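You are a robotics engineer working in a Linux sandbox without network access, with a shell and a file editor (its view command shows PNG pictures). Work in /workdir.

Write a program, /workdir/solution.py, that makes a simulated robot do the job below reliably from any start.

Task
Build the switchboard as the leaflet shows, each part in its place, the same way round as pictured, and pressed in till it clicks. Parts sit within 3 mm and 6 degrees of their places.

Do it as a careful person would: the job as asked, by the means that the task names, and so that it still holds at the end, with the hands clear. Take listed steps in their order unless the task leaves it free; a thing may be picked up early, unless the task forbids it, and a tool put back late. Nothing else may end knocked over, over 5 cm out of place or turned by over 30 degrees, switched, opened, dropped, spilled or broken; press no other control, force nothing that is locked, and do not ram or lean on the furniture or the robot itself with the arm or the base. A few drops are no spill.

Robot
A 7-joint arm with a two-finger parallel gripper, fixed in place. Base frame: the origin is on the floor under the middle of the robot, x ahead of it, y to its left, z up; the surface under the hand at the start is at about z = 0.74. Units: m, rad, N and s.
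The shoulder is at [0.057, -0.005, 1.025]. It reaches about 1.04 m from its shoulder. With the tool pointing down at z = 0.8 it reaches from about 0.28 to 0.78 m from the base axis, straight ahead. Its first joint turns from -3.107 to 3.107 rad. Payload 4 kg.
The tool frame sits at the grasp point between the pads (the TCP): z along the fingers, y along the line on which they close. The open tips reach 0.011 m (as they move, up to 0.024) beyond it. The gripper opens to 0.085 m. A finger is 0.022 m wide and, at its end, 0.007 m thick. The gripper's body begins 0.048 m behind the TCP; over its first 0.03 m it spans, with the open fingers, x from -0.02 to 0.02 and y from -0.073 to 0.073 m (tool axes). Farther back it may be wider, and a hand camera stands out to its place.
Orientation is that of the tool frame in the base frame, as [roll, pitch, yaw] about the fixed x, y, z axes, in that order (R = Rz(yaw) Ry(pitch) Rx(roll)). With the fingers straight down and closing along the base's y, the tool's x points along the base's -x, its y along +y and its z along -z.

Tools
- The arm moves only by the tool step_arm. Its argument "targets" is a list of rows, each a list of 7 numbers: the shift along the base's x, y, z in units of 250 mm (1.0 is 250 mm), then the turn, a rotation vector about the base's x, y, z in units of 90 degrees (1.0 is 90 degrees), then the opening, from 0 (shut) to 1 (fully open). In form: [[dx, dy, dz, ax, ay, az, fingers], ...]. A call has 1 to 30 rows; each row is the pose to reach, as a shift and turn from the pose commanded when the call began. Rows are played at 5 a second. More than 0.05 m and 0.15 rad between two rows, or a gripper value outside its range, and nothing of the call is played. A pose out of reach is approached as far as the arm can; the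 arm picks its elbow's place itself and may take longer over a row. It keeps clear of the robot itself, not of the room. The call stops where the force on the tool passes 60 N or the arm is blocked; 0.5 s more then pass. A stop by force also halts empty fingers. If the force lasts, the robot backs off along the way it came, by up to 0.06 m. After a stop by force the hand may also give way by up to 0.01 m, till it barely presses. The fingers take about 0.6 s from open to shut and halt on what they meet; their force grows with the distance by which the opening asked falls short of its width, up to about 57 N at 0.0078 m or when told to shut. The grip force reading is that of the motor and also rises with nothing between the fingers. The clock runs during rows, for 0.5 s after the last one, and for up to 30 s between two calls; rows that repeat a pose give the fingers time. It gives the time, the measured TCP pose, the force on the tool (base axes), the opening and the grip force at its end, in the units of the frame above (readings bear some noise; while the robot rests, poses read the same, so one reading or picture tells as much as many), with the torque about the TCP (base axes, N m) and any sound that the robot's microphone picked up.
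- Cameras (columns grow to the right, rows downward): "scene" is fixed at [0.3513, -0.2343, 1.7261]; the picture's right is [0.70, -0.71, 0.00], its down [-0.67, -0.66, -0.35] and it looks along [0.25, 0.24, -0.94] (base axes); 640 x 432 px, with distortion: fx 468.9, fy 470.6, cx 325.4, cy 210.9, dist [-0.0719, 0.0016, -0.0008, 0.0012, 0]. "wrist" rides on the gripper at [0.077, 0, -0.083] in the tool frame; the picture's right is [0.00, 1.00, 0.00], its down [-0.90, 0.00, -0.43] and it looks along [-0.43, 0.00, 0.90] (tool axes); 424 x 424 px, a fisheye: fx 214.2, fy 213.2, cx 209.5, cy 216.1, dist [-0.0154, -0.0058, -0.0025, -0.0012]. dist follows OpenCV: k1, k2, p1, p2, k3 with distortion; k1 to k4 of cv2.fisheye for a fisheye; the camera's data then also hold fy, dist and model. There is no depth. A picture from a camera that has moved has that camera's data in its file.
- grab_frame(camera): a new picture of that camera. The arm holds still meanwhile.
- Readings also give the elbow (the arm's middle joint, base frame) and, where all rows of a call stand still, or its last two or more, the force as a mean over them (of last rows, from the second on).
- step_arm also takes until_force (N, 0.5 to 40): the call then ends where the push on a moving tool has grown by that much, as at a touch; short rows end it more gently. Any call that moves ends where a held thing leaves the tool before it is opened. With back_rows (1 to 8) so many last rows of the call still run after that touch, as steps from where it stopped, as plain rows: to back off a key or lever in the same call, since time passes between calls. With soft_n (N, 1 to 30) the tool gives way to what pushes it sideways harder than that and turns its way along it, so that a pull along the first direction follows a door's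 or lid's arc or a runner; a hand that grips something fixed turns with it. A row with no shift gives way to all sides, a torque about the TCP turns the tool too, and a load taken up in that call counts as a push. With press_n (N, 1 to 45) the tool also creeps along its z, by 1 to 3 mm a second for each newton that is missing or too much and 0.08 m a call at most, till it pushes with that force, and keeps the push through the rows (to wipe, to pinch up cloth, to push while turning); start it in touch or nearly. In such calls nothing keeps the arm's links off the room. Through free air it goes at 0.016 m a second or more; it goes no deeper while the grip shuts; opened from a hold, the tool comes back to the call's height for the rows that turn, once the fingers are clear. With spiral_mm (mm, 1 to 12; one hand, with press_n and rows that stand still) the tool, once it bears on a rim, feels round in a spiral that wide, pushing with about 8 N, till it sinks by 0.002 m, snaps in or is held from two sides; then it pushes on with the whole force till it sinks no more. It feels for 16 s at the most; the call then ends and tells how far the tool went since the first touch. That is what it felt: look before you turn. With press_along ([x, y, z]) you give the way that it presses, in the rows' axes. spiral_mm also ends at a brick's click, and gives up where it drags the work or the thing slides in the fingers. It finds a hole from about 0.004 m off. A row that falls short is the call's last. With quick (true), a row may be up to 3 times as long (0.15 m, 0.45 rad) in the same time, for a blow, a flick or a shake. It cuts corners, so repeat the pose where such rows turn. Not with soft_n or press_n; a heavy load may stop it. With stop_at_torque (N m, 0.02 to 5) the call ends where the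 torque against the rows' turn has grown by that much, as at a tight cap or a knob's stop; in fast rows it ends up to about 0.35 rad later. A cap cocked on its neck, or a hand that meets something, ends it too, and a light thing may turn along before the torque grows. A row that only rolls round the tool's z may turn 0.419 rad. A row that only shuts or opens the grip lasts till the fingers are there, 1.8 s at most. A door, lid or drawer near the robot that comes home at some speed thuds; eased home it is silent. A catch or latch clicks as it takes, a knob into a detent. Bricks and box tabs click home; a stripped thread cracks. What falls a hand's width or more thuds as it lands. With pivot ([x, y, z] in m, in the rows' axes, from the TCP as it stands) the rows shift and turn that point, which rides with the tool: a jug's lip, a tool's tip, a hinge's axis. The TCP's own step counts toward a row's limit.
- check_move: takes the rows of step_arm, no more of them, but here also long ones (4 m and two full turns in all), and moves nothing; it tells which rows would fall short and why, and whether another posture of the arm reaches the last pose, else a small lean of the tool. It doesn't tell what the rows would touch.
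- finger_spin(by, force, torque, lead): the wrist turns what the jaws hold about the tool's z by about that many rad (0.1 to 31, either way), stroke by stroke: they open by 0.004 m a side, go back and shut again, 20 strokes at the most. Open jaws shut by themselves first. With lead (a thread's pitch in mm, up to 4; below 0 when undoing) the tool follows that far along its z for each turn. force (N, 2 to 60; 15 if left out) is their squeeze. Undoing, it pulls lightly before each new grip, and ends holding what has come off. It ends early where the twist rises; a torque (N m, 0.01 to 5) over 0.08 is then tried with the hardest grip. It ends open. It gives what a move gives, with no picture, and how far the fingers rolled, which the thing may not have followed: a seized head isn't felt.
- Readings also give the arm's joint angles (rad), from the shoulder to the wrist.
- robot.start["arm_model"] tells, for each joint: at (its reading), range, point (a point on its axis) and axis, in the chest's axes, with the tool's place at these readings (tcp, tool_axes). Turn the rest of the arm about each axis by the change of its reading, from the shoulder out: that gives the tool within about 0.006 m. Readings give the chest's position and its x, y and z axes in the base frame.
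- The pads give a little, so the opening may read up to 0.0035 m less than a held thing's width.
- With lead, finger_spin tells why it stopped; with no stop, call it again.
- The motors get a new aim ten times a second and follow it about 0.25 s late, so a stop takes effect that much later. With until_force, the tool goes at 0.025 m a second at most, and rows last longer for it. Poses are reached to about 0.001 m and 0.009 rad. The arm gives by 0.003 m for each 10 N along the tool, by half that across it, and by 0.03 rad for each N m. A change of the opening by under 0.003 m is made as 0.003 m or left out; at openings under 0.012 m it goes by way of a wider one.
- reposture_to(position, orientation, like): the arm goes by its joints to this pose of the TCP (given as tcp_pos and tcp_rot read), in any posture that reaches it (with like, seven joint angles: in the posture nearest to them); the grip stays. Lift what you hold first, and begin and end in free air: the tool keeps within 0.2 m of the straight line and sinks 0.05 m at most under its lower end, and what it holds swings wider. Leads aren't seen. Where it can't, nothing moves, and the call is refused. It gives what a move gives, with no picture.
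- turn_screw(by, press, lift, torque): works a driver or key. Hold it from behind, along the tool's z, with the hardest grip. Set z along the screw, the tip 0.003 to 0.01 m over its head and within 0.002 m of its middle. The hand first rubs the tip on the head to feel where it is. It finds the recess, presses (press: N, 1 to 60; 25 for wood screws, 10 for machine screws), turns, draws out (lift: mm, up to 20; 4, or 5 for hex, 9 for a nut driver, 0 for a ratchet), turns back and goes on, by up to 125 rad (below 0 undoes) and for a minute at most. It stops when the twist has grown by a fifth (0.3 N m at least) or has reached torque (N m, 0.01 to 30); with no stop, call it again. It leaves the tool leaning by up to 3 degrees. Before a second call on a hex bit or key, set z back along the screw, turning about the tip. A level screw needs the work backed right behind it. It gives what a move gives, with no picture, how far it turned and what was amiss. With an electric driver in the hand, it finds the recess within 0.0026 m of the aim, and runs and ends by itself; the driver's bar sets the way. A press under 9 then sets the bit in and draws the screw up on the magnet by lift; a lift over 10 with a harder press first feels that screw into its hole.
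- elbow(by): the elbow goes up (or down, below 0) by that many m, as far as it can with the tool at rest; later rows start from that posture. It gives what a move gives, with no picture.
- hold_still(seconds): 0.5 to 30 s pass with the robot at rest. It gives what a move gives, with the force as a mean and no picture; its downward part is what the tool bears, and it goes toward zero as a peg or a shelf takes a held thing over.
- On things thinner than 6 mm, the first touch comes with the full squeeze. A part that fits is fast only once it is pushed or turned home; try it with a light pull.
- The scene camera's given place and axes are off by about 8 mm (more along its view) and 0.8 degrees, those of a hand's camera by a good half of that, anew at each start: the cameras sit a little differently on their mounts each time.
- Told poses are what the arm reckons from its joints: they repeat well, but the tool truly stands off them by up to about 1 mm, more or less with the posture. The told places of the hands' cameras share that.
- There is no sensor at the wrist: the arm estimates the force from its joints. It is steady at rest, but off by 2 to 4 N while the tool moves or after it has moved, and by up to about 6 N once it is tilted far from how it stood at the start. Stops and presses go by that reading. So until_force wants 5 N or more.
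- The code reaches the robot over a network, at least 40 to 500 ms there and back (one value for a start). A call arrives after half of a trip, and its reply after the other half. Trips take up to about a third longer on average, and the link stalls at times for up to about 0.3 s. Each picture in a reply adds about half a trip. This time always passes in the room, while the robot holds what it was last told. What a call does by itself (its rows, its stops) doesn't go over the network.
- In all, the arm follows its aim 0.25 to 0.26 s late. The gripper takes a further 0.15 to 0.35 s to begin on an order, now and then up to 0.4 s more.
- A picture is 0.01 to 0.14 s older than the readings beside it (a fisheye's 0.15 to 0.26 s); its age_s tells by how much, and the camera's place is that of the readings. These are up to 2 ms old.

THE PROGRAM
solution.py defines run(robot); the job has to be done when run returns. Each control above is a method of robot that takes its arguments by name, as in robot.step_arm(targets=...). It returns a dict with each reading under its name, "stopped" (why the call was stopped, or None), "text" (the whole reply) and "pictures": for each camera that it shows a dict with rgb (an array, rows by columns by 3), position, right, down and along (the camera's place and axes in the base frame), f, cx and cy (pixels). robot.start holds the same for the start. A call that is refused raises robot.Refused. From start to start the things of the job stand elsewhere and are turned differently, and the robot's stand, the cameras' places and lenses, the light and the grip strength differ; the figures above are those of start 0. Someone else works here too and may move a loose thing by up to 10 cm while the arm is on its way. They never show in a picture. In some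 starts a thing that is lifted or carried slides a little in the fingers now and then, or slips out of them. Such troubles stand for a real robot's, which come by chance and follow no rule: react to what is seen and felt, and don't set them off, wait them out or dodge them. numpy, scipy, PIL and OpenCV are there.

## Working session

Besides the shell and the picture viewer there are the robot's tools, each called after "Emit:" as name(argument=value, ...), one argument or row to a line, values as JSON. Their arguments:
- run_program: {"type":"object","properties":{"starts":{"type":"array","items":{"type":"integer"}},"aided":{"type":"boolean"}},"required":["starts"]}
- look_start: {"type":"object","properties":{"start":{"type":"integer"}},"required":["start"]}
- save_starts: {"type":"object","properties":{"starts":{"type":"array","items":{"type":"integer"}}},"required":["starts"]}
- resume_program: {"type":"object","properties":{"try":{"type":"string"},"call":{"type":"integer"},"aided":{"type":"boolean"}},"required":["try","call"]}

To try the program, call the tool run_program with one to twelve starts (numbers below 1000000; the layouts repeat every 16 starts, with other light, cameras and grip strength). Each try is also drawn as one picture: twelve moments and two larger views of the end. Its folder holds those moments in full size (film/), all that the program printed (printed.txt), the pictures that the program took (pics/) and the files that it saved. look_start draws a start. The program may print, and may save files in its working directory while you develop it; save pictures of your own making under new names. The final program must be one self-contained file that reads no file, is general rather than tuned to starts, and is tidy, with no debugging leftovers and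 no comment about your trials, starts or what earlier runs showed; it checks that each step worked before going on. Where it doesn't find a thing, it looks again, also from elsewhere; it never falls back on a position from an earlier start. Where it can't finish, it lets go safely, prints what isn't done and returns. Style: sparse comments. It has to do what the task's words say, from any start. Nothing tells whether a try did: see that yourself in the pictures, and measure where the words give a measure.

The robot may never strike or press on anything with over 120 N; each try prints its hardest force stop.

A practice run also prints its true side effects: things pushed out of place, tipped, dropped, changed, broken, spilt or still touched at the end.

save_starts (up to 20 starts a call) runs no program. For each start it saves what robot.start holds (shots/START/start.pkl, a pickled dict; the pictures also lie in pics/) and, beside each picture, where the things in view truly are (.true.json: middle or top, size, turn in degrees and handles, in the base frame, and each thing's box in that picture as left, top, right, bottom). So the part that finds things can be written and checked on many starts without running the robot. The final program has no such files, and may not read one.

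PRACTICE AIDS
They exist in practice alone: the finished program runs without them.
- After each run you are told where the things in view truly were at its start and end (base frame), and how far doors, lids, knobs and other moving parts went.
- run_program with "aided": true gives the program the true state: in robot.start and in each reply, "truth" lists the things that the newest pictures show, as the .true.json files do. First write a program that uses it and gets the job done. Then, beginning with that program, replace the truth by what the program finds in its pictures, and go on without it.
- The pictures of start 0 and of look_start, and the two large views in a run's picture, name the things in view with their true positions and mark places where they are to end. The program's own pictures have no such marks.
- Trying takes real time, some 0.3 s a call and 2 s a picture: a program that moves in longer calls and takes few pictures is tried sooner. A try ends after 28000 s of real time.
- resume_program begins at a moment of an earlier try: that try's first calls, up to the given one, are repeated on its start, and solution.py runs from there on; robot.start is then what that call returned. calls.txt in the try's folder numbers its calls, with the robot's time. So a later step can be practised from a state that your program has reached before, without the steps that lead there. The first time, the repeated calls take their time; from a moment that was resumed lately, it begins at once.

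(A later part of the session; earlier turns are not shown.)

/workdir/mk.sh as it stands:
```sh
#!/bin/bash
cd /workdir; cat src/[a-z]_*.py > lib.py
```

Emit:
run_program(
  starts=[64,65,66,67,68,69,70,71],
  aided=true,
)

```text
start 64: the program ran to its end; ended at 1227 s after 636 calls; force stops 0; side effects: none; picture: runs/032_start64/film.png
truly, at the start (base frame, m): module frame middle [0.534, -0.011, 0.754], turned -165.0 degrees; light switch module middle [0.723, 0.265, 0.751], turned 113.0 degrees; light switch module middle [0.799, 0.324, 0.751], turned -60.0 degrees; light switch module middle [0.748, -0.001, 0.751], turned 137.0 degrees; light switch module middle [0.683, -0.248, 0.751], turned -131.0 degrees; fan dimmer module middle [0.673, -0.157, 0.761], turned -93.0 degrees; pilot lamp module middle [0.736, 0.189, 0.751], turned 31.0 degrees; fuse module middle [0.693, 0.056, 0.757], turned -88.0 degrees; bell push module middle [0.736, -0.088, 0.757], turned -72.0 degrees; light switch module middle [0.867, -0.223, 0.751], turned -71.0 degrees; socket module middle [0.732, 0.111, 0.756], turned -71.0 degrees; dimmer knob middle [0.687, -0.307, 0.747], turned -91.0 degrees; cover plate middle [0.486, -0.24, 0.752], turned 12.0 degrees; plate rest middle [0.552, -0.219, 0.745], turned -84.0 degrees; plate rest middle [0.572, -0.01, 0.745], turned -90.0 degrees
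truly, at the end (base frame, m): module frame middle [0.575, 0.2, 0.781], turned -90.0 degrees; light switch module middle [0.611, 0.211, 0.783], turned -90.0 degrees; light switch module middle [0.611, 0.189, 0.783], turned -90.0 degrees; light switch module middle [0.611, 0.234, 0.783], turned -90.0 degrees; light switch module middle [0.611, 0.256, 0.783], turned -90.0 degrees; fan dimmer module middle [0.611, 0.155, 0.786], turned 90.0 degrees; pilot lamp module middle [0.539, 0.256, 0.782], turned -90.0 degrees; fuse module middle [0.539, 0.234, 0.782], turned -90.0 degrees; bell push module middle [0.539, 0.211, 0.783], turned -91.0 degrees; light switch module middle [0.539, 0.189, 0.783], turned -90.0 degrees; socket module middle [0.539, 0.155, 0.781], turned -90.0 degrees; dimmer knob middle [0.611, 0.155, 0.805], turned 175.0 degrees; cover plate middle [0.575, 0.2, 0.789], turned -90.0 degrees; plate rest middle [0.572, -0.01, 0.745], turned -90.0 degrees; plate rest middle [0.553, -0.22, 0.745], turned -84.0 degrees; inlet elbow middle [0.517, 0.382, 0.77], turned -90.0 degrees
frame: clicked in
switch: clicked in
switch: clicked in
switch: clicked in
switch: clicked in
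dimmer: clicked in
bell push: clicked in
fuse: clicked in
lamp: clicked in
socket: clicked in
switch: clicked in
trying again: the grip on the cover failed
trying again: the part left the fingers
cover: clicked in
knob: clicked in
robot 1226s real 1190s cpu 110s pics 121 rss 286

start 65: the program ran to its end; ended at 1257 s after 553 calls; force stops 2, the hardest at 60 N; side effects: none; picture: runs/032_start65/film.png
truly, at the start (base frame, m): module frame middle [0.468, -0.091, 0.751], turned 178.0 degrees; light switch module middle [0.756, 0.242, 0.751], turned -10.0 degrees; light switch module middle [0.674, 0.181, 0.751], turned -88.0 degrees; light switch module middle [0.656, -0.062, 0.757], turned -102.0 degrees; light switch module middle [0.669, -0.351, 0.751], turned -104.0 degrees; fan dimmer module middle [0.742, -0.212, 0.761], turned -14.0 degrees; pilot lamp module middle [0.742, 0.133, 0.751], turned -143.0 degrees; fuse module middle [0.737, -0.056, 0.757], turned -64.0 degrees; bell push module middle [0.636, -0.143, 0.751], turned 84.0 degrees; light switch module middle [0.804, -0.382, 0.751], turned 172.0 degrees; socket module middle [0.681, 0.02, 0.756], turned -150.0 degrees; dimmer knob middle [0.735, -0.297, 0.747], turned -23.0 degrees; cover plate middle [0.477, -0.342, 0.75], turned 169.0 degrees; filter housing middle [0.51, 0.359, 0.79], turned 90.0 degrees; inlet elbow middle [0.517, 0.282, 0.77], turned -90.0 degrees; filter housing middle [0.597, 0.359, 0.79], turned 90.0 degrees
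truly, at the end (base frame, m): module frame middle [0.575, 0.1, 0.781], turned -90.0 degrees; light switch module middle [0.611, 0.089, 0.783], turned -90.0 degrees; light switch module middle [0.611, 0.134, 0.783], turned -90.0 degrees; light switch module middle [0.611, 0.156, 0.783], turned -90.0 degrees; light switch module middle [0.611, 0.111, 0.783], turned -90.0 degrees; fan dimmer module middle [0.611, 0.055, 0.786], turned -90.0 degrees; pilot lamp module middle [0.539, 0.157, 0.782], turned 90.0 degrees; fuse module middle [0.539, 0.134, 0.782], turned 90.0 degrees; bell push module middle [0.539, 0.112, 0.783], turned -90.0 degrees; light switch module middle [0.539, 0.089, 0.783], turned -90.0 degrees; socket module middle [0.539, 0.055, 0.781], turned -90.0 degrees; dimmer knob middle [0.611, 0.055, 0.805], turned 97.0 degrees; cover plate middle [0.575, 0.1, 0.789], turned 90.0 degrees; plate rest middle [0.507, -0.114, 0.745], turned -105.0 degrees; inlet elbow middle [0.517, 0.282, 0.77], turned -90.0 degrees; filter spout middle [0.623, 0.273, 0.828], turned -90.0 degrees
frame: clicked in
switch: clicked in
switch: clicked in
switch: clicked in
switch: clicked in
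dimmer: clicked in
bell push: clicked in
fuse: clicked in
lamp: clicked in
socket: clicked in
switch: clicked in
cover: clicked in
knob: clicked in
robot 1257s real 1221s cpu 99s pics 82 rss 266

start 66: the program ran to its end; ended at 1150 s after 589 calls; force stops 0; side effects: none; picture: runs/032_start66/film.png
truly, at the start (base frame, m): module frame middle [0.449, -0.018, 0.754], turned 169.0 degrees; light switch module middle [0.7, 0.237, 0.751], turned -103.0 degrees; light switch module middle [0.748, 0.175, 0.751], turned 0.0 degrees; light switch module middle [0.665, 0.127, 0.757], turned 10.0 degrees; light switch module middle [0.723, 0.04, 0.751], turned 102.0 degrees; fan dimmer module middle [0.856, -0.28, 0.761], turned -126.0 degrees; pilot lamp module middle [0.777, 0.34, 0.751], turned 176.0 degrees; fuse module middle [0.646, -0.056, 0.751], turned 128.0 degrees; bell push module middle [0.729, -0.068, 0.757], turned -78.0 degrees; light switch module middle [0.745, -0.169, 0.751], turned 85.0 degrees; socket module middle [0.727, 0.104, 0.756], turned -82.0 degrees; dimmer knob middle [0.709, -0.262, 0.747], turned 72.0 degrees; cover plate middle [0.591, -0.236, 0.754], turned -92.0 degrees; plate rest middle [0.514, -0.017, 0.745], turned -83.0 degrees; plate rest middle [0.591, -0.236, 0.745], turned -92.0 degrees; switchboard leaflet middle [0.884, 0.06, 0.873], turned -90.0 degrees
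truly, at the end (base frame, m): light switch module middle [0.611, 0.211, 0.783], turned -90.0 degrees; light switch module middle [0.611, 0.189, 0.783], turned -90.0 degrees; light switch module middle [0.611, 0.256, 0.783], turned -90.0 degrees; light switch module middle [0.611, 0.234, 0.783], turned -90.0 degrees; fan dimmer module middle [0.611, 0.155, 0.786], turned 90.0 degrees; pilot lamp module middle [0.539, 0.257, 0.782], turned 90.0 degrees; fuse module middle [0.539, 0.234, 0.782], turned -90.0 degrees; bell push module middle [0.539, 0.212, 0.783], turned -90.0 degrees; light switch module middle [0.539, 0.189, 0.783], turned -90.0 degrees; socket module middle [0.539, 0.155, 0.781], turned -90.0 degrees; dimmer knob middle [0.611, 0.155, 0.805], turned 7.0 degrees; cover plate middle [0.575, 0.2, 0.789], turned -90.0 degrees; plate rest middle [0.514, -0.017, 0.745], turned -83.0 degrees; plate rest middle [0.591, -0.236, 0.745], turned -92.0 degrees; inlet elbow middle [0.517, 0.382, 0.77], turned -90.0 degrees
frame: clicked in
switch: clicked in
switch: clicked in
switch: clicked in
trying again: the grip on the switch failed
switch: clicked in
dimmer: clicked in
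bell push: clicked in
fuse: clicked in
lamp: clicked in
socket: clicked in
switch: clicked in
cover: clicked in
knob: clicked in
robot 1150s real 1167s cpu 118s pics 99 rss 331

start 67: the program ran to its end; ended at 1283 s after 595 calls; force stops 2, the hardest at 60 N; side effects: none; picture: runs/032_start67/film.png
truly, at the start (base frame, m): module frame middle [0.474, -0.089, 0.751], turned 170.0 degrees; light switch module middle [0.729, 0.135, 0.757], turned -86.0 degrees; light switch module middle [0.682, -0.029, 0.751], turned 70.0 degrees; light switch module middle [0.742, -0.148, 0.751], turned -39.0 degrees; light switch module middle [0.705, -0.421, 0.751], turned 72.0 degrees; fan dimmer module middle [0.738, 0.072, 0.761], turned -60.0 degrees; pilot lamp module middle [0.71, 0.222, 0.751], turned 95.0 degrees; fuse module middle [0.72, 0.277, 0.751], turned 66.0 degrees; bell push module middle [0.818, -0.292, 0.751], turned 123.0 degrees; light switch module middle [0.717, -0.295, 0.751], turned 66.0 degrees; socket module middle [0.791, 0.266, 0.756], turned 65.0 degrees; dimmer knob middle [0.888, -0.301, 0.747], turned -76.0 degrees; cover plate middle [0.541, -0.334, 0.754], turned 16.0 degrees; plate rest middle [0.553, -0.13, 0.745], turned -99.0 degrees; plate rest middle [0.572, -0.32, 0.745], turned -90.0 degrees
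truly, at the end (base frame, m): module frame middle [0.575, 0.1, 0.781], turned -90.0 degrees; light switch module middle [0.611, 0.134, 0.783], turned -90.0 degrees; light switch module middle [0.611, 0.157, 0.783], turned -90.0 degrees; light switch module middle [0.611, 0.112, 0.783], turned -90.0 degrees; light switch module middle [0.539, 0.089, 0.783], turned -90.0 degrees; fan dimmer module middle [0.611, 0.055, 0.786], turned 90.0 degrees; pilot lamp module middle [0.539, 0.156, 0.782], turned 90.0 degrees; fuse module middle [0.539, 0.134, 0.782], turned 90.0 degrees; bell push module middle [0.539, 0.111, 0.783], turned -90.0 degrees; light switch module middle [0.611, 0.089, 0.783], turned -90.0 degrees; socket module middle [0.539, 0.055, 0.781], turned -90.0 degrees; dimmer knob middle [0.611, 0.055, 0.805], turned -108.0 degrees; cover plate middle [0.575, 0.1, 0.789], turned -90.0 degrees; plate rest middle [0.553, -0.13, 0.745], turned -99.0 degrees; inlet elbow middle [0.517, 0.282, 0.77], turned -90.0 degrees; filter spout middle [0.623, 0.273, 0.828], turned -90.0 degrees
frame: clicked in
switch: clicked in
switch: clicked in
switch: clicked in
switch: clicked in
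dimmer: clicked in
bell push: clicked in
fuse: clicked in
lamp: clicked in
socket: clicked in
switch: clicked in
cover: clicked in
knob: clicked in
robot 1283s real 1247s cpu 115s pics 90 rss 389

start 68: the program ran to its end; ended at 1156 s after 602 calls; force stops 1, the hardest at 60 N; side effects: none; picture: runs/032_start68/film.png
truly, at the start (base frame, m): module frame middle [0.539, -0.11, 0.754], turned 66.0 degrees; light switch module middle [0.674, 0.207, 0.751], turned 24.0 degrees; light switch module middle [0.791, 0.255, 0.751], turned -131.0 degrees; light switch module middle [0.724, -0.079, 0.751], turned 51.0 degrees; light switch module middle [0.697, -0.204, 0.751], turned 82.0 degrees; fan dimmer module middle [0.7, -0.323, 0.761], turned -69.0 degrees; pilot lamp module middle [0.716, 0.137, 0.751], turned -15.0 degrees; fuse module middle [0.715, 0.068, 0.751], turned -78.0 degrees; bell push module middle [0.742, -0.143, 0.757], turned -96.0 degrees; light switch module middle [0.877, -0.303, 0.751], turned -13.0 degrees; socket module middle [0.693, -0.007, 0.756], turned -111.0 degrees; dimmer knob middle [0.857, -0.371, 0.747], turned -179.0 degrees; cover plate middle [0.548, -0.341, 0.754], turned 82.0 degrees; plate rest middle [0.572, -0.32, 0.745], turned -90.0 degrees; plate rest middle [0.563, -0.118, 0.745], turned -93.0 degrees
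truly, at the end (base frame, m): module frame middle [0.575, 0.1, 0.781], turned -90.0 degrees; light switch module middle [0.611, 0.156, 0.783], turned -90.0 degrees; light switch module middle [0.611, 0.089, 0.783], turned -90.0 degrees; light switch module middle [0.611, 0.111, 0.783], turned -90.0 degrees; light switch module middle [0.611, 0.134, 0.783], turned -90.0 degrees; fan dimmer module middle [0.611, 0.055, 0.786], turned -90.0 degrees; pilot lamp module middle [0.539, 0.156, 0.782], turned -90.0 degrees; fuse module middle [0.539, 0.134, 0.782], turned 90.0 degrees; bell push module middle [0.539, 0.111, 0.783], turned -90.0 degrees; light switch module middle [0.539, 0.089, 0.783], turned -90.0 degrees; socket module middle [0.539, 0.055, 0.781], turned -90.0 degrees; dimmer knob middle [0.611, 0.055, 0.805], turned -101.0 degrees; cover plate middle [0.575, 0.1, 0.789], turned 90.0 degrees; plate rest middle [0.563, -0.118, 0.745], turned -93.0 degrees; inlet elbow middle [0.517, 0.282, 0.77], turned -90.0 degrees; filter spout middle [0.623, 0.273, 0.828], turned -90.0 degrees
frame: clicked in
switch: clicked in
switch: clicked in
switch: clicked in
switch: clicked in
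dimmer: clicked in
bell push: clicked in
fuse: clicked in
lamp: clicked in
socket: clicked in
switch: clicked in
cover: clicked in
knob: clicked in
robot 1156s real 1198s cpu 107s pics 92 rss 413

start 69: the program ran to its end; ended at 1285 s after 662 calls; force stops 0; side effects: none; picture: runs/032_start69/film.png
truly, at the start (base frame, m): module frame middle [0.47, -0.011, 0.753], turned 179.0 degrees; light switch module middle [0.718, 0.291, 0.751], turned 119.0 degrees; light switch module middle [0.716, 0.21, 0.751], turned -38.0 degrees; light switch module middle [0.708, -0.006, 0.757], turned -98.0 degrees; light switch module middle [0.818, -0.284, 0.751], turned 170.0 degrees; fan dimmer module middle [0.71, -0.155, 0.761], turned 48.0 degrees; pilot lamp module middle [0.73, 0.138, 0.751], turned -62.0 degrees; fuse module middle [0.797, -0.192, 0.751], turned -39.0 degrees; bell push module middle [0.741, -0.065, 0.757], turned -92.0 degrees; light switch module middle [0.743, -0.272, 0.757], turned -100.0 degrees; socket module middle [0.71, 0.062, 0.756], turned -95.0 degrees; dimmer knob middle [0.711, -0.325, 0.747], turned 175.0 degrees; cover plate middle [0.55, -0.247, 0.752], turned 173.0 degrees; inlet elbow middle [0.517, 0.382, 0.77], turned -90.0 degrees; filter housing middle [0.51, 0.459, 0.79], turned 90.0 degrees; fitting stand middle [0.585, 0.373, 0.752], turned -90.0 degrees
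truly, at the end (base frame, m): light switch module middle [0.611, 0.212, 0.783], turned -90.0 degrees; light switch module middle [0.611, 0.234, 0.783], turned -91.0 degrees; light switch module middle [0.611, 0.257, 0.783], turned -90.0 degrees; light switch module middle [0.539, 0.189, 0.783], turned -90.0 degrees; fan dimmer module middle [0.611, 0.155, 0.786], turned -90.0 degrees; pilot lamp module middle [0.539, 0.256, 0.782], turned -90.0 degrees; fuse module middle [0.539, 0.234, 0.782], turned -90.0 degrees; bell push module middle [0.539, 0.211, 0.783], turned -90.0 degrees; light switch module middle [0.611, 0.189, 0.783], turned -90.0 degrees; socket module middle [0.539, 0.155, 0.781], turned -90.0 degrees; dimmer knob middle [0.611, 0.155, 0.805], turned -129.0 degrees; cover plate middle [0.575, 0.2, 0.789], turned 90.0 degrees; plate rest middle [0.551, -0.028, 0.745], turned -102.0 degrees; plate rest middle [0.572, -0.22, 0.745], turned -90.0 degrees; inlet elbow middle [0.517, 0.382, 0.77], turned -90.0 degrees
frame: clicked in
switch: clicked in
trying again: the part left the fingers
switch: clicked in
switch: clicked in
switch: clicked in
dimmer: clicked in
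bell push: clicked in
fuse: clicked in
lamp: clicked in
socket: clicked in
switch: clicked in
cover: clicked in
trying again: the part left the fingers
knob: clicked in
robot 1285s real 1282s cpu 145s pics 123 rss 289

start 70: the program ran to its end; ended at 1172 s after 586 calls; force stops 1, the hardest at 60 N; side effects: none; picture: runs/032_start70/film.png
truly, at the start (base frame, m): module frame middle [0.556, -0.123, 0.754], turned -91.0 degrees; light switch module middle [0.734, 0.071, 0.751], turned 68.0 degrees; light switch module middle [0.731, -0.071, 0.751], turned -5.0 degrees; light switch module middle [0.673, -0.119, 0.751], turned 98.0 degrees; light switch module middle [0.685, -0.341, 0.751], turned -99.0 degrees; fan dimmer module middle [0.71, -0.245, 0.761], turned 87.0 degrees; pilot lamp module middle [0.724, 0.137, 0.751], turned -88.0 degrees; fuse module middle [0.742, 0.204, 0.751], turned -87.0 degrees; bell push module middle [0.671, -0.048, 0.751], turned 118.0 degrees; light switch module middle [0.885, -0.308, 0.751], turned 136.0 degrees; socket module middle [0.715, 0.015, 0.756], turned -90.0 degrees; dimmer knob middle [0.878, -0.374, 0.747], turned 135.0 degrees; cover plate middle [0.541, -0.335, 0.754], turned -87.0 degrees
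truly, at the end (base frame, m): module frame middle [0.575, 0.1, 0.781], turned -90.0 degrees; light switch module middle [0.611, 0.111, 0.783], turned -90.0 degrees; light switch module middle [0.611, 0.134, 0.783], turned -91.0 degrees; light switch module middle [0.611, 0.156, 0.783], turned -89.0 degrees; light switch module middle [0.611, 0.089, 0.783], turned -90.0 degrees; fan dimmer module middle [0.611, 0.055, 0.786], turned 90.0 degrees; pilot lamp module middle [0.539, 0.156, 0.782], turned 90.0 degrees; fuse module middle [0.539, 0.134, 0.782], turned 90.0 degrees; bell push module middle [0.539, 0.111, 0.783], turned -90.0 degrees; light switch module middle [0.539, 0.089, 0.783], turned -90.0 degrees; socket module middle [0.539, 0.055, 0.781], turned -90.0 degrees; dimmer knob middle [0.611, 0.055, 0.805], turned 84.0 degrees; cover plate middle [0.575, 0.1, 0.789], turned 90.0 degrees; plate rest middle [0.556, -0.123, 0.745], turned -91.0 degrees; inlet elbow middle [0.517, 0.282, 0.77], turned -90.0 degrees; filter spout middle [0.623, 0.273, 0.828], turned -90.0 degrees
frame: clicked in
switch: clicked in
switch: clicked in
switch: clicked in
switch: clicked in
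dimmer: clicked in
bell push: clicked in
fuse: clicked in
lamp: clicked in
socket: clicked in
switch: clicked in
cover: clicked in
knob: clicked in
robot 1172s real 1195s cpu 100s pics 87 rss 270

start 71: the program ran to its end; ended at 1591 s after 780 calls; force stops 0; side effects: none; picture: runs/032_start71/film.png
truly, at the start (base frame, m): module frame middle [0.486, -0.074, 0.751], turned 159.0 degrees; light switch module middle [0.808, 0.249, 0.751], turned -114.0 degrees; light switch module middle [0.737, 0.144, 0.751], turned -51.0 degrees; light switch module middle [0.713, -0.212, 0.751], turned 116.0 degrees; light switch module middle [0.766, -0.322, 0.751], turned 42.0 degrees; fan dimmer module middle [0.867, -0.314, 0.761], turned -20.0 degrees; pilot lamp module middle [0.67, 0.117, 0.751], turned -172.0 degrees; fuse module middle [0.703, -0.098, 0.751], turned 146.0 degrees; bell push module middle [0.699, -0.156, 0.757], turned -94.0 degrees; light switch module middle [0.666, -0.332, 0.751], turned -122.0 degrees; socket module middle [0.728, -0.02, 0.756], turned -27.0 degrees; dimmer knob middle [0.742, -0.402, 0.747], turned -117.0 degrees; cover plate middle [0.463, -0.277, 0.754], turned -91.0 degrees; plate rest middle [0.561, -0.119, 0.745], turned -110.0 degrees; plate rest middle [0.487, -0.316, 0.745], turned -110.0 degrees
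truly, at the end (base frame, m): module frame middle [0.575, 0.1, 0.781], turned -90.0 degrees; light switch module middle [0.539, 0.089, 0.783], turned -90.0 degrees; light switch module middle [0.611, 0.111, 0.783], turned -90.0 degrees; light switch module middle [0.611, 0.156, 0.783], turned -89.0 degrees; light switch module middle [0.611, 0.089, 0.783], turned -90.0 degrees; fan dimmer module middle [0.611, 0.055, 0.786], turned -90.0 degrees; pilot lamp module middle [0.539, 0.156, 0.782], turned -90.0 degrees; fuse module middle [0.539, 0.134, 0.782], turned -90.0 degrees; bell push module middle [0.539, 0.111, 0.783], turned -90.0 degrees; light switch module middle [0.611, 0.134, 0.783], turned -90.0 degrees; socket module middle [0.539, 0.055, 0.781], turned -90.0 degrees; dimmer knob middle [0.611, 0.055, 0.805], turned -35.0 degrees; cover plate middle [0.575, 0.1, 0.789], turned -90.0 degrees; plate rest middle [0.561, -0.119, 0.745], turned -110.0 degrees; inlet elbow middle [0.517, 0.282, 0.77], turned -90.0 degrees; filter spout middle [0.623, 0.273, 0.828], turned -90.0 degrees
frame: clicked in
switch: clicked in
switch: clicked in
trying again: the part left the fingers
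switch: clicked in
trying again: the switch is no longer there
switch: clicked in
dimmer: clicked in
bell push: clicked in
fuse: clicked in
lamp: clicked in
socket: clicked in
trying again: the part left the fingers
switch: clicked in
cover: clicked in
trying again: the part left the fingers
knob: clicked in
robot 1591s real 1484s cpu 216s pics 165 rss 283
```

```bash
cd /workdir; ls; ls runs | tail -20; cat build.sh; wc -l src/*.py
```

```text
__pycache__
build.sh
cal.pkl
cam.py
collect_tail.py
data.py
debug_tail.py
dev.py
drift.py
e1.py
e2.py
ed.py
exp1.py
exp_head.py
exp_press.py
kin.py
lib.py
m1.pkl
m2.pkl
m2.py
m3.py
meas.py
mk.sh
mk_resume.py
o1.txt
o2.txt
o3.txt
pics
rooms.pkl
runs
shots
sol_019.py
solution.py
src
src_019
stand.pkl
start0
stat.pkl
t1.py
t_c.py
t_cal.py
t_dark.py
t_dim.py
t_end.py
t_find.py
t_gl.py
t_ill.py
t_k.py
t_k2.py
t_k3.py
t_k4.py
t_k5.py
t_loop.py
t_map.py
t_moved.py
t_none.py
t_nw.py
t_plan.py
t_r.py
t_refit.py
t_room.py
t_s.py
t_s2.py
t_s3.py
t_sl.py
t_sl2.py
t_sp.py
t_st.py
t_st2.py
t_stat.py
t_sv.py
t_tr.py
t_v.py
t_w.py
t_wall.py
tf.sh
things.pkl
tr.sh
util_head.py
v
027_start46
028_start36
029_start36
030_start36
031_start56
031_start57
031_start58
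031_start59
031_start60
031_start61
031_start62
031_start63
032_start64
032_start65
032_start66
032_start67
032_start68
032_start69
032_start70
032_start71
#!/bin/bash
cd /workdir; ./mk.sh; if [ "$1" = final ]; then cp lib.py solution.py; else cat lib.py debug_tail.py > solution.py; fi; python -m py_compile solution.py; python -m pyflakes lib.py 2>/dev/null
  106 src/a_geometry.py
  193 src/b_arm.py
  215 src/c_models.py
  287 src/d_vision.py
  124 src/e_room.py
  202 src/f_search.py
  154 src/g_routes.py
  166 src/h_grips.py
  415 src/i_job.py
 1862 total
```

```bash
cd /workdir; for r in runs/032_*; do echo $r; grep "!!\|##" $r/trace.txt | grep -v "heard: snap$\|60 N" | cut -c1-220 | head -10; done
```

```text
runs/032_start64
 987.9 pick !! Lost the grip on the cover failed
1068.6   ## stopped stopped in row 5: the held thing left the tool; the commanded pose is now the measured one
1068.6  push !! Trouble the part left the fingers
1068.6 insert !! Trouble the part left the fingers
runs/032_start65
runs/032_start66
 421.8 pick !! Lost the grip on the switch failed
runs/032_start67
runs/032_start68
runs/032_start69
 216.7   ## stopped stopped in row 3: the held thing left the tool; the commanded pose is now the measured one
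 216.7  travel !! Trouble the part left the fingers
 216.7 lay !! Trouble the part left the fingers
1122.3   ## heard: thud
1122.3   ## stopped stopped in row 7: the held thing left the tool; the commanded pose is now the measured one
1122.3  travel !! Trouble the part left the fingers
1122.3 insert !! Trouble the part left the fingers
runs/032_start70
runs/032_start71
 368.2   ## stopped stopped in row 21: the held thing left the tool; the commanded pose is now the measured one
 368.2  travel !! Trouble the part left the fingers
 368.2 lay !! Trouble the part left the fingers
 369.9  travel !! NoWay no way there
 378.9  travel !! NoWay no way there
 561.5 pick !! Lost the switch is no longer there
1199.9   ## stopped stopped in row 19: the held thing left the tool; the commanded pose is now the measured one
1199.9  travel !! Trouble the part left the fingers
1199.9 lay !! Trouble the part left the fingers
1201.6  travel !! NoWay no way there
```

```bash
cd /workdir; cat src/a_geometry.py src/b_arm.py src/c_models.py
```

```text
"""Builds the switchboard from what the hand camera sees.

Lengths are in mm and poses are 4x4 matrices in the base frame. A part's own frame has its
z up and its y pointing away from the robot when it sits as the leaflet shows it.
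"""
from contextlib import suppress
from functools import cache
from itertools import chain, product

import cv2
import numpy as np
from scipy import ndimage
from scipy.spatial.transform import Rotation

X, Y, Z = np.eye(3)
DOWN = np.diag([-1.0, 1.0, -1.0])
TABLE = 740.0


class Trouble(Exception):
    """A step went wrong and has to be tried anew."""


class NoWay(Trouble):
    """No free way leads to a pose."""


def turn(axis, degrees=1.0):
    return Rotation.from_rotvec(np.radians(np.multiply(axis, degrees))).as_matrix()


def turn_of(matrix):
    return np.degrees(Rotation.from_matrix(matrix).as_rotvec())


def pose(place=(0, 0, 0), axes=None):
    result = np.eye(4)
    result[:3, 3] = place
    if axes is not None:
        result[:3, :3] = axes
    return result


def inverse(frame):
    return np.linalg.inv(frame)


def shifted(frame, shift):
    return pose(shift) @ frame


def apply(frame, points):
    return np.asarray(points) @ np.swapaxes(frame[..., :3, :3], -1, -2) + frame[..., None, :3, 3]


def spot(frame, point):
    return frame[:3, :3] @ point + frame[:3, 3]


def gap(first, second):
    """Distance and angle between two poses."""
    return (np.linalg.norm(first[:3, 3] - second[:3, 3]),
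            np.linalg.norm(turn_of(first[:3, :3] @ second[:3, :3].T)))


def wrap(degrees):
    return (degrees + 180) % 360 - 180


def heading(vector):
    return np.degrees(np.arctan2(vector[1], vector[0]))


def tool_axes(yaw, tilt=0.0):
    """The camera looks towards yaw; a tilt below zero puts it on top of the hand."""
    return turn(Z, yaw) @ turn(Y, -tilt) @ DOWN


def yaw_and_lean(frame):
    axis = np.cross(-Z, frame[:3, 2])
    lean = axis * np.degrees(np.arctan2(np.linalg.norm(axis), -frame[2, 2])) / max(np.linalg.norm(axis), 1e-9)
    yaw = heading(-turn(-lean) @ frame[:3, 0])
    return yaw, turn(Z, -yaw) @ lean


def line(start, end, step=40.0, spin=None, swing=7.0):
    """Poses from start to end; spin is the change of yaw if it is not the shortest."""
    (yaw, lean), (last_yaw, last_lean) = yaw_and_lean(start), yaw_and_lean(end)
    spin = wrap(last_yaw - yaw) if spin is None else spin
    shift = end[:3, 3] - start[:3, 3]
    angle = np.hypot(spin, np.linalg.norm(last_lean - lean))
    count = int(np.ceil(max(np.linalg.norm(shift) / step, angle / swing, 1e-3)))
    return [pose(start[:3, 3] + shift * s, turn(Z, yaw + spin * s) @ turn(lean + (last_lean - lean) * s) @ DOWN)
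            for s in np.arange(1, count + 1) / count]


def grid(*axes):
    return np.stack(np.meshgrid(*axes, indexing='ij'), -1)


def corners(low, high):
    return np.array(list(product(*zip(low, high))), float)


def disc(radius):
    return cv2.getStructuringElement(cv2.MORPH_ELLIPSE, (2 * radius + 1,) * 2)


# ---------------------------------------------------------------- the arm

FULL_OPENING = 85.0
WRIST_LENGTH = 309.5
GIVE = 0.55  # mm for each newton of a press


def tip(opening):
    """How far the fingertips reach beyond the TCP."""
    return np.sqrt(57.15 ** 2 - (opening / 2 - 5.3) ** 2) - 32.6


def finger_boxes(opening):
    """Pads, their backs, knuckles and links as (low, high) in the tool frame."""
    side, end = opening / 2, tip(opening)
    boxes = [((-11, side, end - 38), (11, side + 7.5, end)),
             ((-11, side, end - 38), (11, side + 13, end - 18)),
             ((-20, side - 2, end - 56), (20, side + 31, end - 37)),
             ((-14, 0, -92), (14, min(side + 44, 73), end - 46))]
    return [np.sort(np.array(box) * [1, s, 1], axis=0) for box in boxes for s in (1, -1)]


def box_skin(low, high, step):
    points = grid(*[np.linspace(a, b, int(np.ceil((b - a) / step)) + 1) for a, b in zip(low, high)]).reshape(-1, 3)
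    return points[((points == low) | (points == high)).any(1)]


@cache
def hand_points(opening):
    """Points on the pads, and points on the rest of the hand up to the wrist."""
    boxes = finger_boxes(opening)
    pads = np.vstack([box_skin(*box, 7.5) for box in boxes[:4]])
    boxes = boxes[4:] + [((-58, -18, -112), (-34, 18, -79)), ((40, -46, -160), (72, 46, -128)),
                         ((60, -14, -114), (100, 14, -78))]
    angle, z = grid(np.radians(np.arange(0, 360, 22.5)), np.arange(-79, -330, -20)).reshape(-1, 2).T
    radius = np.where(z > -125, 38, 46)
    tube = np.c_[radius * np.cos(angle), radius * np.sin(angle), z]
    return np.float32(pads), np.float32(np.vstack([box_skin(*box, 15) for box in boxes] + [tube]))


class Kinematics:
    def __init__(self, start):
        model = start['arm_model']
        chest = pose(np.array(start['chest position']) * 1e3, np.array(start['chest axes']).T)
        self.at = np.array(model['at'])
        self.limit = np.array(model['range'])
        self.points = apply(chest, np.array(model['point']) * 1e3)
        axes = np.array(model['axis']) @ chest[:3, :3].T
        self.axes = axes / np.linalg.norm(axes, axis=1, keepdims=True)
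        self.cross = np.cross(np.eye(3)[None], self.axes[:, None])
        self.tcp = chest @ pose(np.array(model['tcp']) * 1e3, np.array(model['tool_axes']).T)

    def forward(self, joints):
        """Tool poses, joint places and joint axes for rows of joint angles."""
        angle = (joints - self.at)[..., None, None]
        steps = np.tile(np.eye(4), (len(joints), 7, 1, 1))
        steps[..., :3, :3] += np.sin(angle) * self.cross + (1 - np.cos(angle)) * (self.cross @ self.cross)
        steps[..., :3, 3] = self.points - np.einsum('njab,jb->nja', steps[..., :3, :3], self.points)
        for j in range(1, 7):
            steps[:, j] = steps[:, j - 1] @ steps[:, j]
        points = np.einsum('njab,jb->nja', steps[..., :3, :3], self.points) + steps[..., :3, 3]
        return steps[:, 6] @ self.tcp, points, np.einsum('njab,jb->nja', steps[..., :3, :3], self.axes)

    def allowed(self, joints):
        inside = (joints > self.limit[:, 0] + 0.08) & (joints < self.limit[:, 1] - 0.08)
        return inside.all(-1) & (joints[..., 3] > 0.3) & (np.abs(joints[..., 5]) > 0.15)

    def solve(self, poses, swivel):
        """Elbow-up joint angles with the third joint given, and which of them are usable."""
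        wrist = poses[:, :3, 3] - WRIST_LENGTH * poses[:, :3, 2]
        joints = np.tile([0, 0.6, swivel, 1.3, 0, 0, 0.0], (len(poses), 1))
        joints[:, 0] = np.arctan2(wrist[:, 1], wrist[:, 0] - self.points[0, 0]) + 0.5 * swivel
        free = [0, 1, 3]
        for _ in range(14):
            _, points, axes = self.forward(joints)
            slope = np.cross(axes[:, free], points[:, 5:6] - points[:, free])
            step = np.linalg.solve(slope @ slope.swapaxes(1, 2) + 30 * np.eye(3), slope @ (wrist - points[:, 5])[..., None])
            joints[:, free] += np.clip(step[..., 0], -0.4, 0.4)
            joints[:, 3] = np.clip(joints[:, 3], 0.2, 2.6)
        tool, points, axes = self.forward(joints)
        basis = np.stack([np.cross(axes[:, 5], axes[:, 4]), axes[:, 5], axes[:, 4]], 1)
        rest = basis @ poses[:, :3, :3] @ tool[:, :3, :3].swapaxes(1, 2) @ basis.swapaxes(1, 2)
        joints[:, 4] = np.arctan2(rest[:, 1, 2], rest[:, 0, 2])
        joints[:, 5] = np.arccos(np.clip(rest[:, 2, 2], -1, 1))
        joints[:, 6] = np.arctan2(rest[:, 2, 1], -rest[:, 2, 0])
        return joints, self.allowed(joints) & (np.linalg.norm(wrist - points[:, 5], axis=1) < 2)

    def follow(self, joints, poses):
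        """The postures that the arm will take along these poses, or None if it can't."""
        postures, grace = [], 4 * (joints[3] < 0.45 or not self.allowed(joints))
        for goal in poses:
            for _ in range(3):
                tool, points, axes = (a[0] for a in self.forward(joints[None]))
                error = np.r_[(goal[:3, 3] - tool[:3, 3]) * 1e-3, np.radians(turn_of(goal[:3, :3] @ tool[:3, :3].T))]
                slope = np.c_[np.cross(axes, tool[:3, 3] - points) * 1e-3, axes]
                joints = joints + slope @ np.linalg.solve(slope.T @ slope + 1e-5 * np.eye(6), error)
            if np.abs(error).max() > 0.003 or len(postures) >= grace and not self.allowed(joints):
                return None
            postures.append(joints)
        return np.array(postures)


class Arm:
    def __init__(self, robot):
        self.robot = robot
        self.kinematics = Kinematics(robot.start)
        self.opening = FULL_OPENING
        self.holding = False
        self.clicks = self.catches = 0
        self.read(robot.start)
        self.aim = self.tcp

    def read(self, reply):
        self.tcp = pose(np.array(reply['tcp_pos']) * 1e3, Rotation.from_euler('xyz', reply['tcp_rot']).as_matrix())
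        self.joints = np.array(reply['joint angles'])
        self.force = np.array(reply['wrist_force'])
        self.width = reply['grip_width'] * 1e3
        self.stopped = reply.get('stopped') or ''
        self.listen(reply)
        if self.stopped:
            self.aim = self.tcp
        if self.holding and ('left the tool' in self.stopped or self.width < 8):
            self.holding = False
            raise Trouble('the part left the fingers')

    def listen(self, reply):
        """Counts the clicks, and the catches that have taken and not let go again."""
        heard = ' '.join(row for row in reply.get('text', '').splitlines() if row.startswith('heard'))
        clicks = heard.count('snap') + heard.count('click')
        self.clicks += clicks
        self.catches += clicks - heard.count('pop')

    def send(self, poses, **options):
        rows = [[*(p[:3, 3] - self.aim[:3, 3]) / 250, *turn_of(p[:3, :3] @ self.aim[:3, :3].T) / 90,
                 min(self.opening / 85.5, 1.0)] for p in poses]
        try:
            reply = self.robot.step_arm(targets=np.round(rows, 6).tolist(), **options)
        except self.robot.Refused as refusal:
            raise Trouble(refusal) from refusal
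        self.aim = poses[-1]
        self.read(reply)

    def play(self, poses):
        """Moves through free air."""
        rows = [row for a, b in zip([self.aim, *poses], [*poses, poses[-1]]) for row in line(a, b, 45, swing=7.5)]
        for part in np.array_split(np.array(rows), -(-len(rows) // 24)):
            self.send(part)
            if 'left the tool' in self.stopped:
                self.send([self.aim] + line(self.aim, part[-1])[:29])
            if self.stopped:
                raise Trouble(self.stopped)
        distance, angle = gap(self.aim, self.tcp)
        share = 1.0 if distance > 1.6 or angle > 1.0 else 0.3
        self.aim = pose(self.aim[:3, 3] + share * (self.tcp[:3, 3] - self.aim[:3, 3]),
                        turn(share * turn_of(self.tcp[:3, :3] @ self.aim[:3, :3].T)) @ self.aim[:3, :3])

    def move(self, goal, step=40.0):
        for _ in range(3):
            self.play(line(self.aim, goal, step))
            distance, angle = gap(goal, self.tcp)
            if distance < 1.6 and angle < 1.0:
                return
        raise Trouble('the arm does not get to its pose')

    def feel(self, goal, force=7.0):
        """Moves slowly and tells whether it touched something on the way."""
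        self.send(line(self.aim, goal), until_force=force)
        return bool(self.stopped)

    def fingers(self, opening):
        self.opening, self.holding = opening, False
        self.send([self.aim] * 2)

    def push(self, force, poses=None, **options):
        """Presses down, at the spot or along the poses."""
        self.send(poses or [self.aim] * 7, press_n=force, press_along=[0, 0, -1], **options)
        self.aim = pose((*self.aim[:2, 3], self.tcp[2, 3] - GIVE * force), self.aim[:3, :3])

    def ease(self):
        """Stops pressing."""
        self.send(line(self.aim, pose((*self.aim[:2, 3], self.tcp[2, 3]), self.aim[:3, :3]), 8))

    def reposture(self, goal, joints):
        with suppress(self.robot.Refused):
            reply = self.robot.reposture_to(position=(goal[:3, 3] * 1e-3).tolist(), like=joints.tolist(),
                                            orientation=Rotation.from_matrix(goal[:3, :3]).as_euler('xyz').tolist())
            self.aim = goal
            self.read(reply)
        if self.stopped or gap(goal, self.tcp)[0] > 5:
            self.aim = self.tcp
            raise Trouble('the arm did not change its posture')


# ---------------------------------------------------------------- the parts

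# Brightness, coolness and tint against the table's wood: of faces turned up, of the others, and their spread.
PAINTS = {
    'wood': ((0.02, 0.03, 0.02), (-0.25, -0.07, -0.03), (0.13, 0.1, 0.035)),
    'birch': ((0.35, 0.08, -0.14), (0.3, 0.0, -0.18), (0.13, 0.1, 0.035)),
    'any': ((0.4, 0.45, -0.02), (-0.3, 0.4, 0.0), (0.5, 0.35, 0.15)),
    'white': ((0.98, 0.55, -0.03), (0.38, 0.47, -0.01), (0.17, 0.06, 0.03)),
    'grey': ((0.51, 0.6, -0.01), (0.08, 0.54, 0.0), (0.15, 0.06, 0.03)),
    'body': ((0.06, 0.6, 0.0), (-0.5, 0.45, 0.02), (0.15, 0.09, 0.035)),
    'black': ((-0.32, 0.55, -0.02), (-0.78, 0.36, 0.01), (0.16, 0.11, 0.04)),
    'blue': ((0.25, 1.45, 0.11), (-0.24, 1.3, 0.2), (0.17, 0.28, 0.08)),
    'red': ((0.03, -0.56, 0.9), (-0.5, -0.65, 0.68), (0.17, 0.22, 0.2)),
    'orange': ((0.0, -0.7, 0.62), (-0.45, -0.85, 0.5), (0.22, 0.22, 0.15)),
    'clay': ((0.14, -0.62, 0.08), (-0.2, -0.7, 0.1), (0.2, 0.15, 0.08)),
    'gold': ((0.52, -0.16, -0.36), (-0.08, -0.24, -0.35), (0.18, 0.11, 0.08)),
    'brass': ((0.3, -0.27, -0.5), (-0.45, -0.27, -0.35), (0.2, 0.14, 0.11)),
    'rim': ((-0.28, 0.12, -0.16), (-0.7, 0.18, -0.01), (0.14, 0.2, 0.09)),
    'slate': ((0.32, 0.64, -0.01), (-0.42, 0.52, 0.01), (0.17, 0.06, 0.03)),
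    'cream': ((0.73, 0.43, -0.09), (0.26, 0.34, -0.12), (0.22, 0.05, 0.03)),
}
GLARES = {'red': (0.7, 0.25, 0.3), 'orange': (0.8, 0.22, 0.28), 'blue': (0.72, 0.9, 0.03), 'rim': (0.05, 0.3, -0.05)}
MODULE_PAINTS = 'white', 'grey', 'body', 'blue', 'red'
SHINY_PAINTS = 'white', 'brass', 'gold'
PAINT = {name: index for index, name in enumerate(PAINTS)}
DIRECTIONS = np.array([turn(Z, 137.5 * i) @ turn(Y, np.degrees(np.arccos(1 - (i + 0.5) / 60))) @ Z
                       for i in range(120)])


class Solid:
    """A convex prism of one paint."""

    def __init__(self, outline, bottom, top, paint, frame=np.eye(4)):
        self.paint = PAINT[paint]
        self.lower = apply(frame, np.c_[outline, np.full(len(outline), bottom)])
        self.up = frame[:3, 2]
        self.upper = self.lower + self.up * (top - bottom)
        self.thin = top - bottom < 0.5
        sides = np.cross(np.roll(self.lower, -1, 0) - self.lower, self.up)
        self.normals = np.vstack([sides / np.linalg.norm(sides, axis=1, keepdims=True), self.up, -self.up])
        self.offsets = (self.normals * np.vstack([self.lower, self.upper[0], self.lower[0]])).sum(1)

    def faces(self):
        """Quadrilaterals that cover the surface, each with its normal."""
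        count = len(self.lower)
        for i in range(count // 2 - 1):
            ring = [i, i + 1, count - 2 - i, count - 1 - i]
            yield self.upper[ring], self.up
            if not self.thin:
                yield self.lower[ring], -self.up
        for i in range(0 if self.thin else count):
            yield np.vstack([self.lower[[i - 1, i]], self.upper[[i, i - 1]]]), self.normals[(i - 1) % count]

    def edges(self):
        """Edges, each with the normals of its two faces."""
        count = len(self.lower)
        for i in range(count):
            side = self.normals[(i - 1) % count]
            yield self.upper[i - 1], self.upper[i], side, self.up
            if not self.thin:
                yield self.lower[i - 1], self.lower[i], side, -self.up
                yield self.lower[i], self.upper[i], side, self.normals[i]


def block(width, length, bottom, top, paint, at=(0, 0), frame=np.eye(4)):
    outline = np.array([[-1, -1], [1, -1], [1, 1], [-1, 1]]) * [width / 2, length / 2] + at
    return Solid(outline, bottom, top, paint, frame)


def peg(diameter, bottom, top, paint, at=(0, 0), frame=np.eye(4)):
    angles = np.linspace(0, 2 * np.pi, 20 if diameter > 10 else 8, endpoint=False)
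    radius = diameter / 2 / np.sqrt(np.cos(angles[1] / 2))
    return Solid(np.c_[np.cos(angles), np.sin(angles)] * radius + at, bottom, top, paint, frame)


def shares(length, step):
    count = max(1, round(length / step))
    return (np.arange(count) + 0.5) / count


class Model:
    """Samples of the surface and the edges of a set of solids."""

    def __init__(self, solids, step):
        self.solids = solids
        self.planes = np.vstack([s.normals for s in solids])
        self.offsets = np.concatenate([s.offsets for s in solids])
        self.starts = np.cumsum([0] + [len(s.offsets) for s in solids[:-1]])
        self.vertices = np.vstack([np.vstack([s.lower, s.upper]) for s in solids])
        self.low, self.high = self.vertices.min(0), self.vertices.max(0)
        self.middle = (self.low + self.high) / 2
        self.sample_surface(step)
        self.sample_edges(step * 0.4)
        faces = [(np.linspace(quad, np.roll(quad, -1, 0), 6, endpoint=False, axis=1).reshape(-1, 3), normal, solid.paint)
                 for solid in solids for quad, normal in solid.faces()]
        self.outlines, self.face_normals, self.face_paints = map(np.array, zip(*faces))

    def sample_surface(self, step):
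        rows = []
        for solid in self.solids:
            for (a, b, c, d), normal in solid.faces():
                s, t = grid(shares(np.linalg.norm(b - a), step), shares(np.linalg.norm(d - a), step)).reshape(-1, 2, 1).swapaxes(0, 1)
                points = (a + (b - a) * s) * (1 - t) + (d + (c - d) * s) * t
                area = np.linalg.norm(np.cross(c - a, d - b)) / 2 / len(points)
                rows.append(np.c_[points, np.tile([*normal, area, solid.paint], (len(points), 1))])
        rows = np.vstack(rows).astype(np.float32)
        rows = rows[~self.inside(rows[:, :3] + 0.1 * rows[:, 3:6]).any(1)]
        self.points, self.normals, self.paints = rows[:, :3], rows[:, 3:6], rows[:, 7].astype(np.int32)
        self.depths = (self.points * self.normals).sum(1)
        self.exposed = rows[:, 6] * np.array([~self.hides(self.points, eye) | (self.normals @ eye < self.depths)
                                              for eye in self.middle + 250 * DIRECTIONS])

    def sample_edges(self, step):
        rows = []
        paints = np.array([s.paint for s in self.solids])
        for solid in self.solids:
            for a, b, first, second in solid.edges():
                length = np.linalg.norm(b - a)
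                points = a + (b - a) * shares(length, step)[:, None]
                probes = [self.inside(points + 0.1 * way) for way in (first - second, second - first, first + second)]
                seam = (np.any(probes, 0) & (paints == solid.paint)).any(1) | (probes[0].any(1) & probes[1].any(1))
                rows.append(np.c_[points, np.tile([*(b - a) / length, *first, *second], (len(points), 1))][~seam])
        self.edges = np.vstack(rows).reshape(-1, 4, 3)

    def inside(self, points):
        return np.maximum.reduceat(points @ self.planes.T - self.offsets, self.starts, 1) < 0

    def hides(self, points, eye):
        """Which points the solids hide from the eye."""
        slope = (eye - points) @ self.planes.T
        reach = (self.offsets - 0.1 - points @ self.planes.T) / np.where(slope == 0, 1e-9, slope)
        enter = np.maximum.reduceat(np.where(slope < 0, reach, 0), self.starts, 1)
        leave = np.minimum.reduceat(np.where(slope >= 0, reach, 1), self.starts, 1)
        return (leave > np.maximum(enter, 0)).any(1)


def module(width, paint, *details):
    return Model([block(width - 3, 37.8, 0, 20, 'body'), block(width, 44.3, 20, 32, paint), *details], 4.0)


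def rocker(paint, mark, length):
    frame = pose((0, 0, 33.6), turn(X, 3.7))
    return block(18, 40, -3, 0, paint, frame=frame), block(14, length, 0, 0.2, mark, (0, 18 - length / 2), frame)


def plate(width, length, paint, columns, inner, outer):
    """A plate with two rows of openings; columns are their limits along x."""
    limits = np.reshape([-width / 2, *columns, width / 2], (-1, 2))
    bars = [block(b - a, outer - inner, 0, 8, paint, ((a + b) / 2, side * (inner + outer) / 2))
            for a, b in limits for side in (1, -1)]
    rims = [block(width, length / 2 - outer, 0, 8, paint, (0, side * (length / 2 + outer) / 2)) for side in (1, -1)]
    return Model([block(width, 2 * inner, 0, 8, paint), *rims, *bars], 6.0)


COLUMNS = -56.25 + 22.5 * np.arange(4)
WIDE_COLUMN, ROW = 45.0, 36.0
MODELS = {
    'box': Model([block(177, 143, 0, 3, 'cream'),
                  *[block(184, 3.5, 0, 45, 'cream', (0, side * 73.25)) for side in (1, -1)],
                  *[block(3.5, 143, 0, 45, 'cream', (side * 90.25, 0)) for side in (1, -1)]], 9.0),
    'gland': Model([peg(19, 75, 95, 'clay', (-45, 21), pose(axes=turn(X, 90)))], 4.0),
    'frame': plate(175, 141, 'slate', [*np.add.outer(COLUMNS, [-9.9, 9.9]).ravel(), 23.85, 66.15], 16.5, 55.5),
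    'cover': plate(184, 150, 'gold', [-68.4, 68.4], 12.9, 59.1),
    'switch': module(21.7, 'white', *rocker('white', 'red', 8)),
    'bell push': module(21.7, 'blue', *rocker('blue', 'white', 9)),
    'lamp': module(21.7, 'red', block(13, 30, 32, 34, 'orange')),
    'fuse': module(21.7, 'black', peg(15, 32, 34, 'grey')),
    'dimmer': module(44.3, 'grey', peg(6, 32, 42, 'grey'),
                     *[peg(3.6, 32, 32.2, 'white', turn(Z, a)[:2, 0] * 17) for a in range(0, 360, 45)]),
    'socket': module(44.3, 'white', peg(8, 32, 32.2, 'black', (0, 11)),
                     *[peg(6, 32, 32.2, 'black', (side * 9, -9)) for side in (1, -1)]),
    'knob': Model([peg(24, 0, 14.6, 'black'), peg(24, 14.6, 14.8, 'rim'), peg(19, 14.8, 15, 'brass')], 3.0),
}
PLATES, WIDE = ('frame', 'cover'), ('dimmer', 'socket')
SMALL = tuple(kind for kind in MODELS if kind not in ('box', 'gland', *PLATES))
SYMMETRY = {'box': 2, 'cover': 2, 'lamp': 2, 'fuse': 2, 'dimmer': 2, 'knob': 12}


def attitudes(kind):
    """The ways in which a part can rest, upright first."""
    if kind == 'knob':
        return [np.eye(3), turn(Y, 90), turn(X, 180)]
    if kind in SMALL:
        return [np.eye(3), turn(Y, 85.7), turn(Y, -85.7), turn(X, 80.8), turn(X, -80.8), turn(X, 180)]
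    return [np.eye(3)]


def resting(kind, axes, place):
    """The pose of a part with these axes whose middle is over the place and whose lowest point is at it."""
    model = MODELS[kind]
    return pose(place - np.r_[(axes @ model.middle)[:2], (model.vertices @ axes[2]).min()], axes)


def nearest_pose(kind, frame, wish, step=None):
    """The frame, turned towards the wish in steps that leave the part the same, or in these."""
    step = 1 if kind == 'knob' else step or 360 / SYMMETRY.get(kind, 1)
    return frame @ pose(axes=turn(Z, step * round(heading((frame[:3, :3].T @ wish[:3, :3])[:, 0]) / step)))


class Thing:
    """A part at a pose, how well that matched the pictures, and its lead over the other ways round."""

    def __init__(self, kind, frame, lead=0.0):
        self.kind, self.model, self.frame = kind, MODELS[kind], frame
        self.match, self.lead = 0.0, lead

    @property
    def middle(self):
        return spot(self.frame, self.model.middle)

    @property
    def top(self):
        return apply(self.frame, self.model.vertices)[:, 2].max()
```

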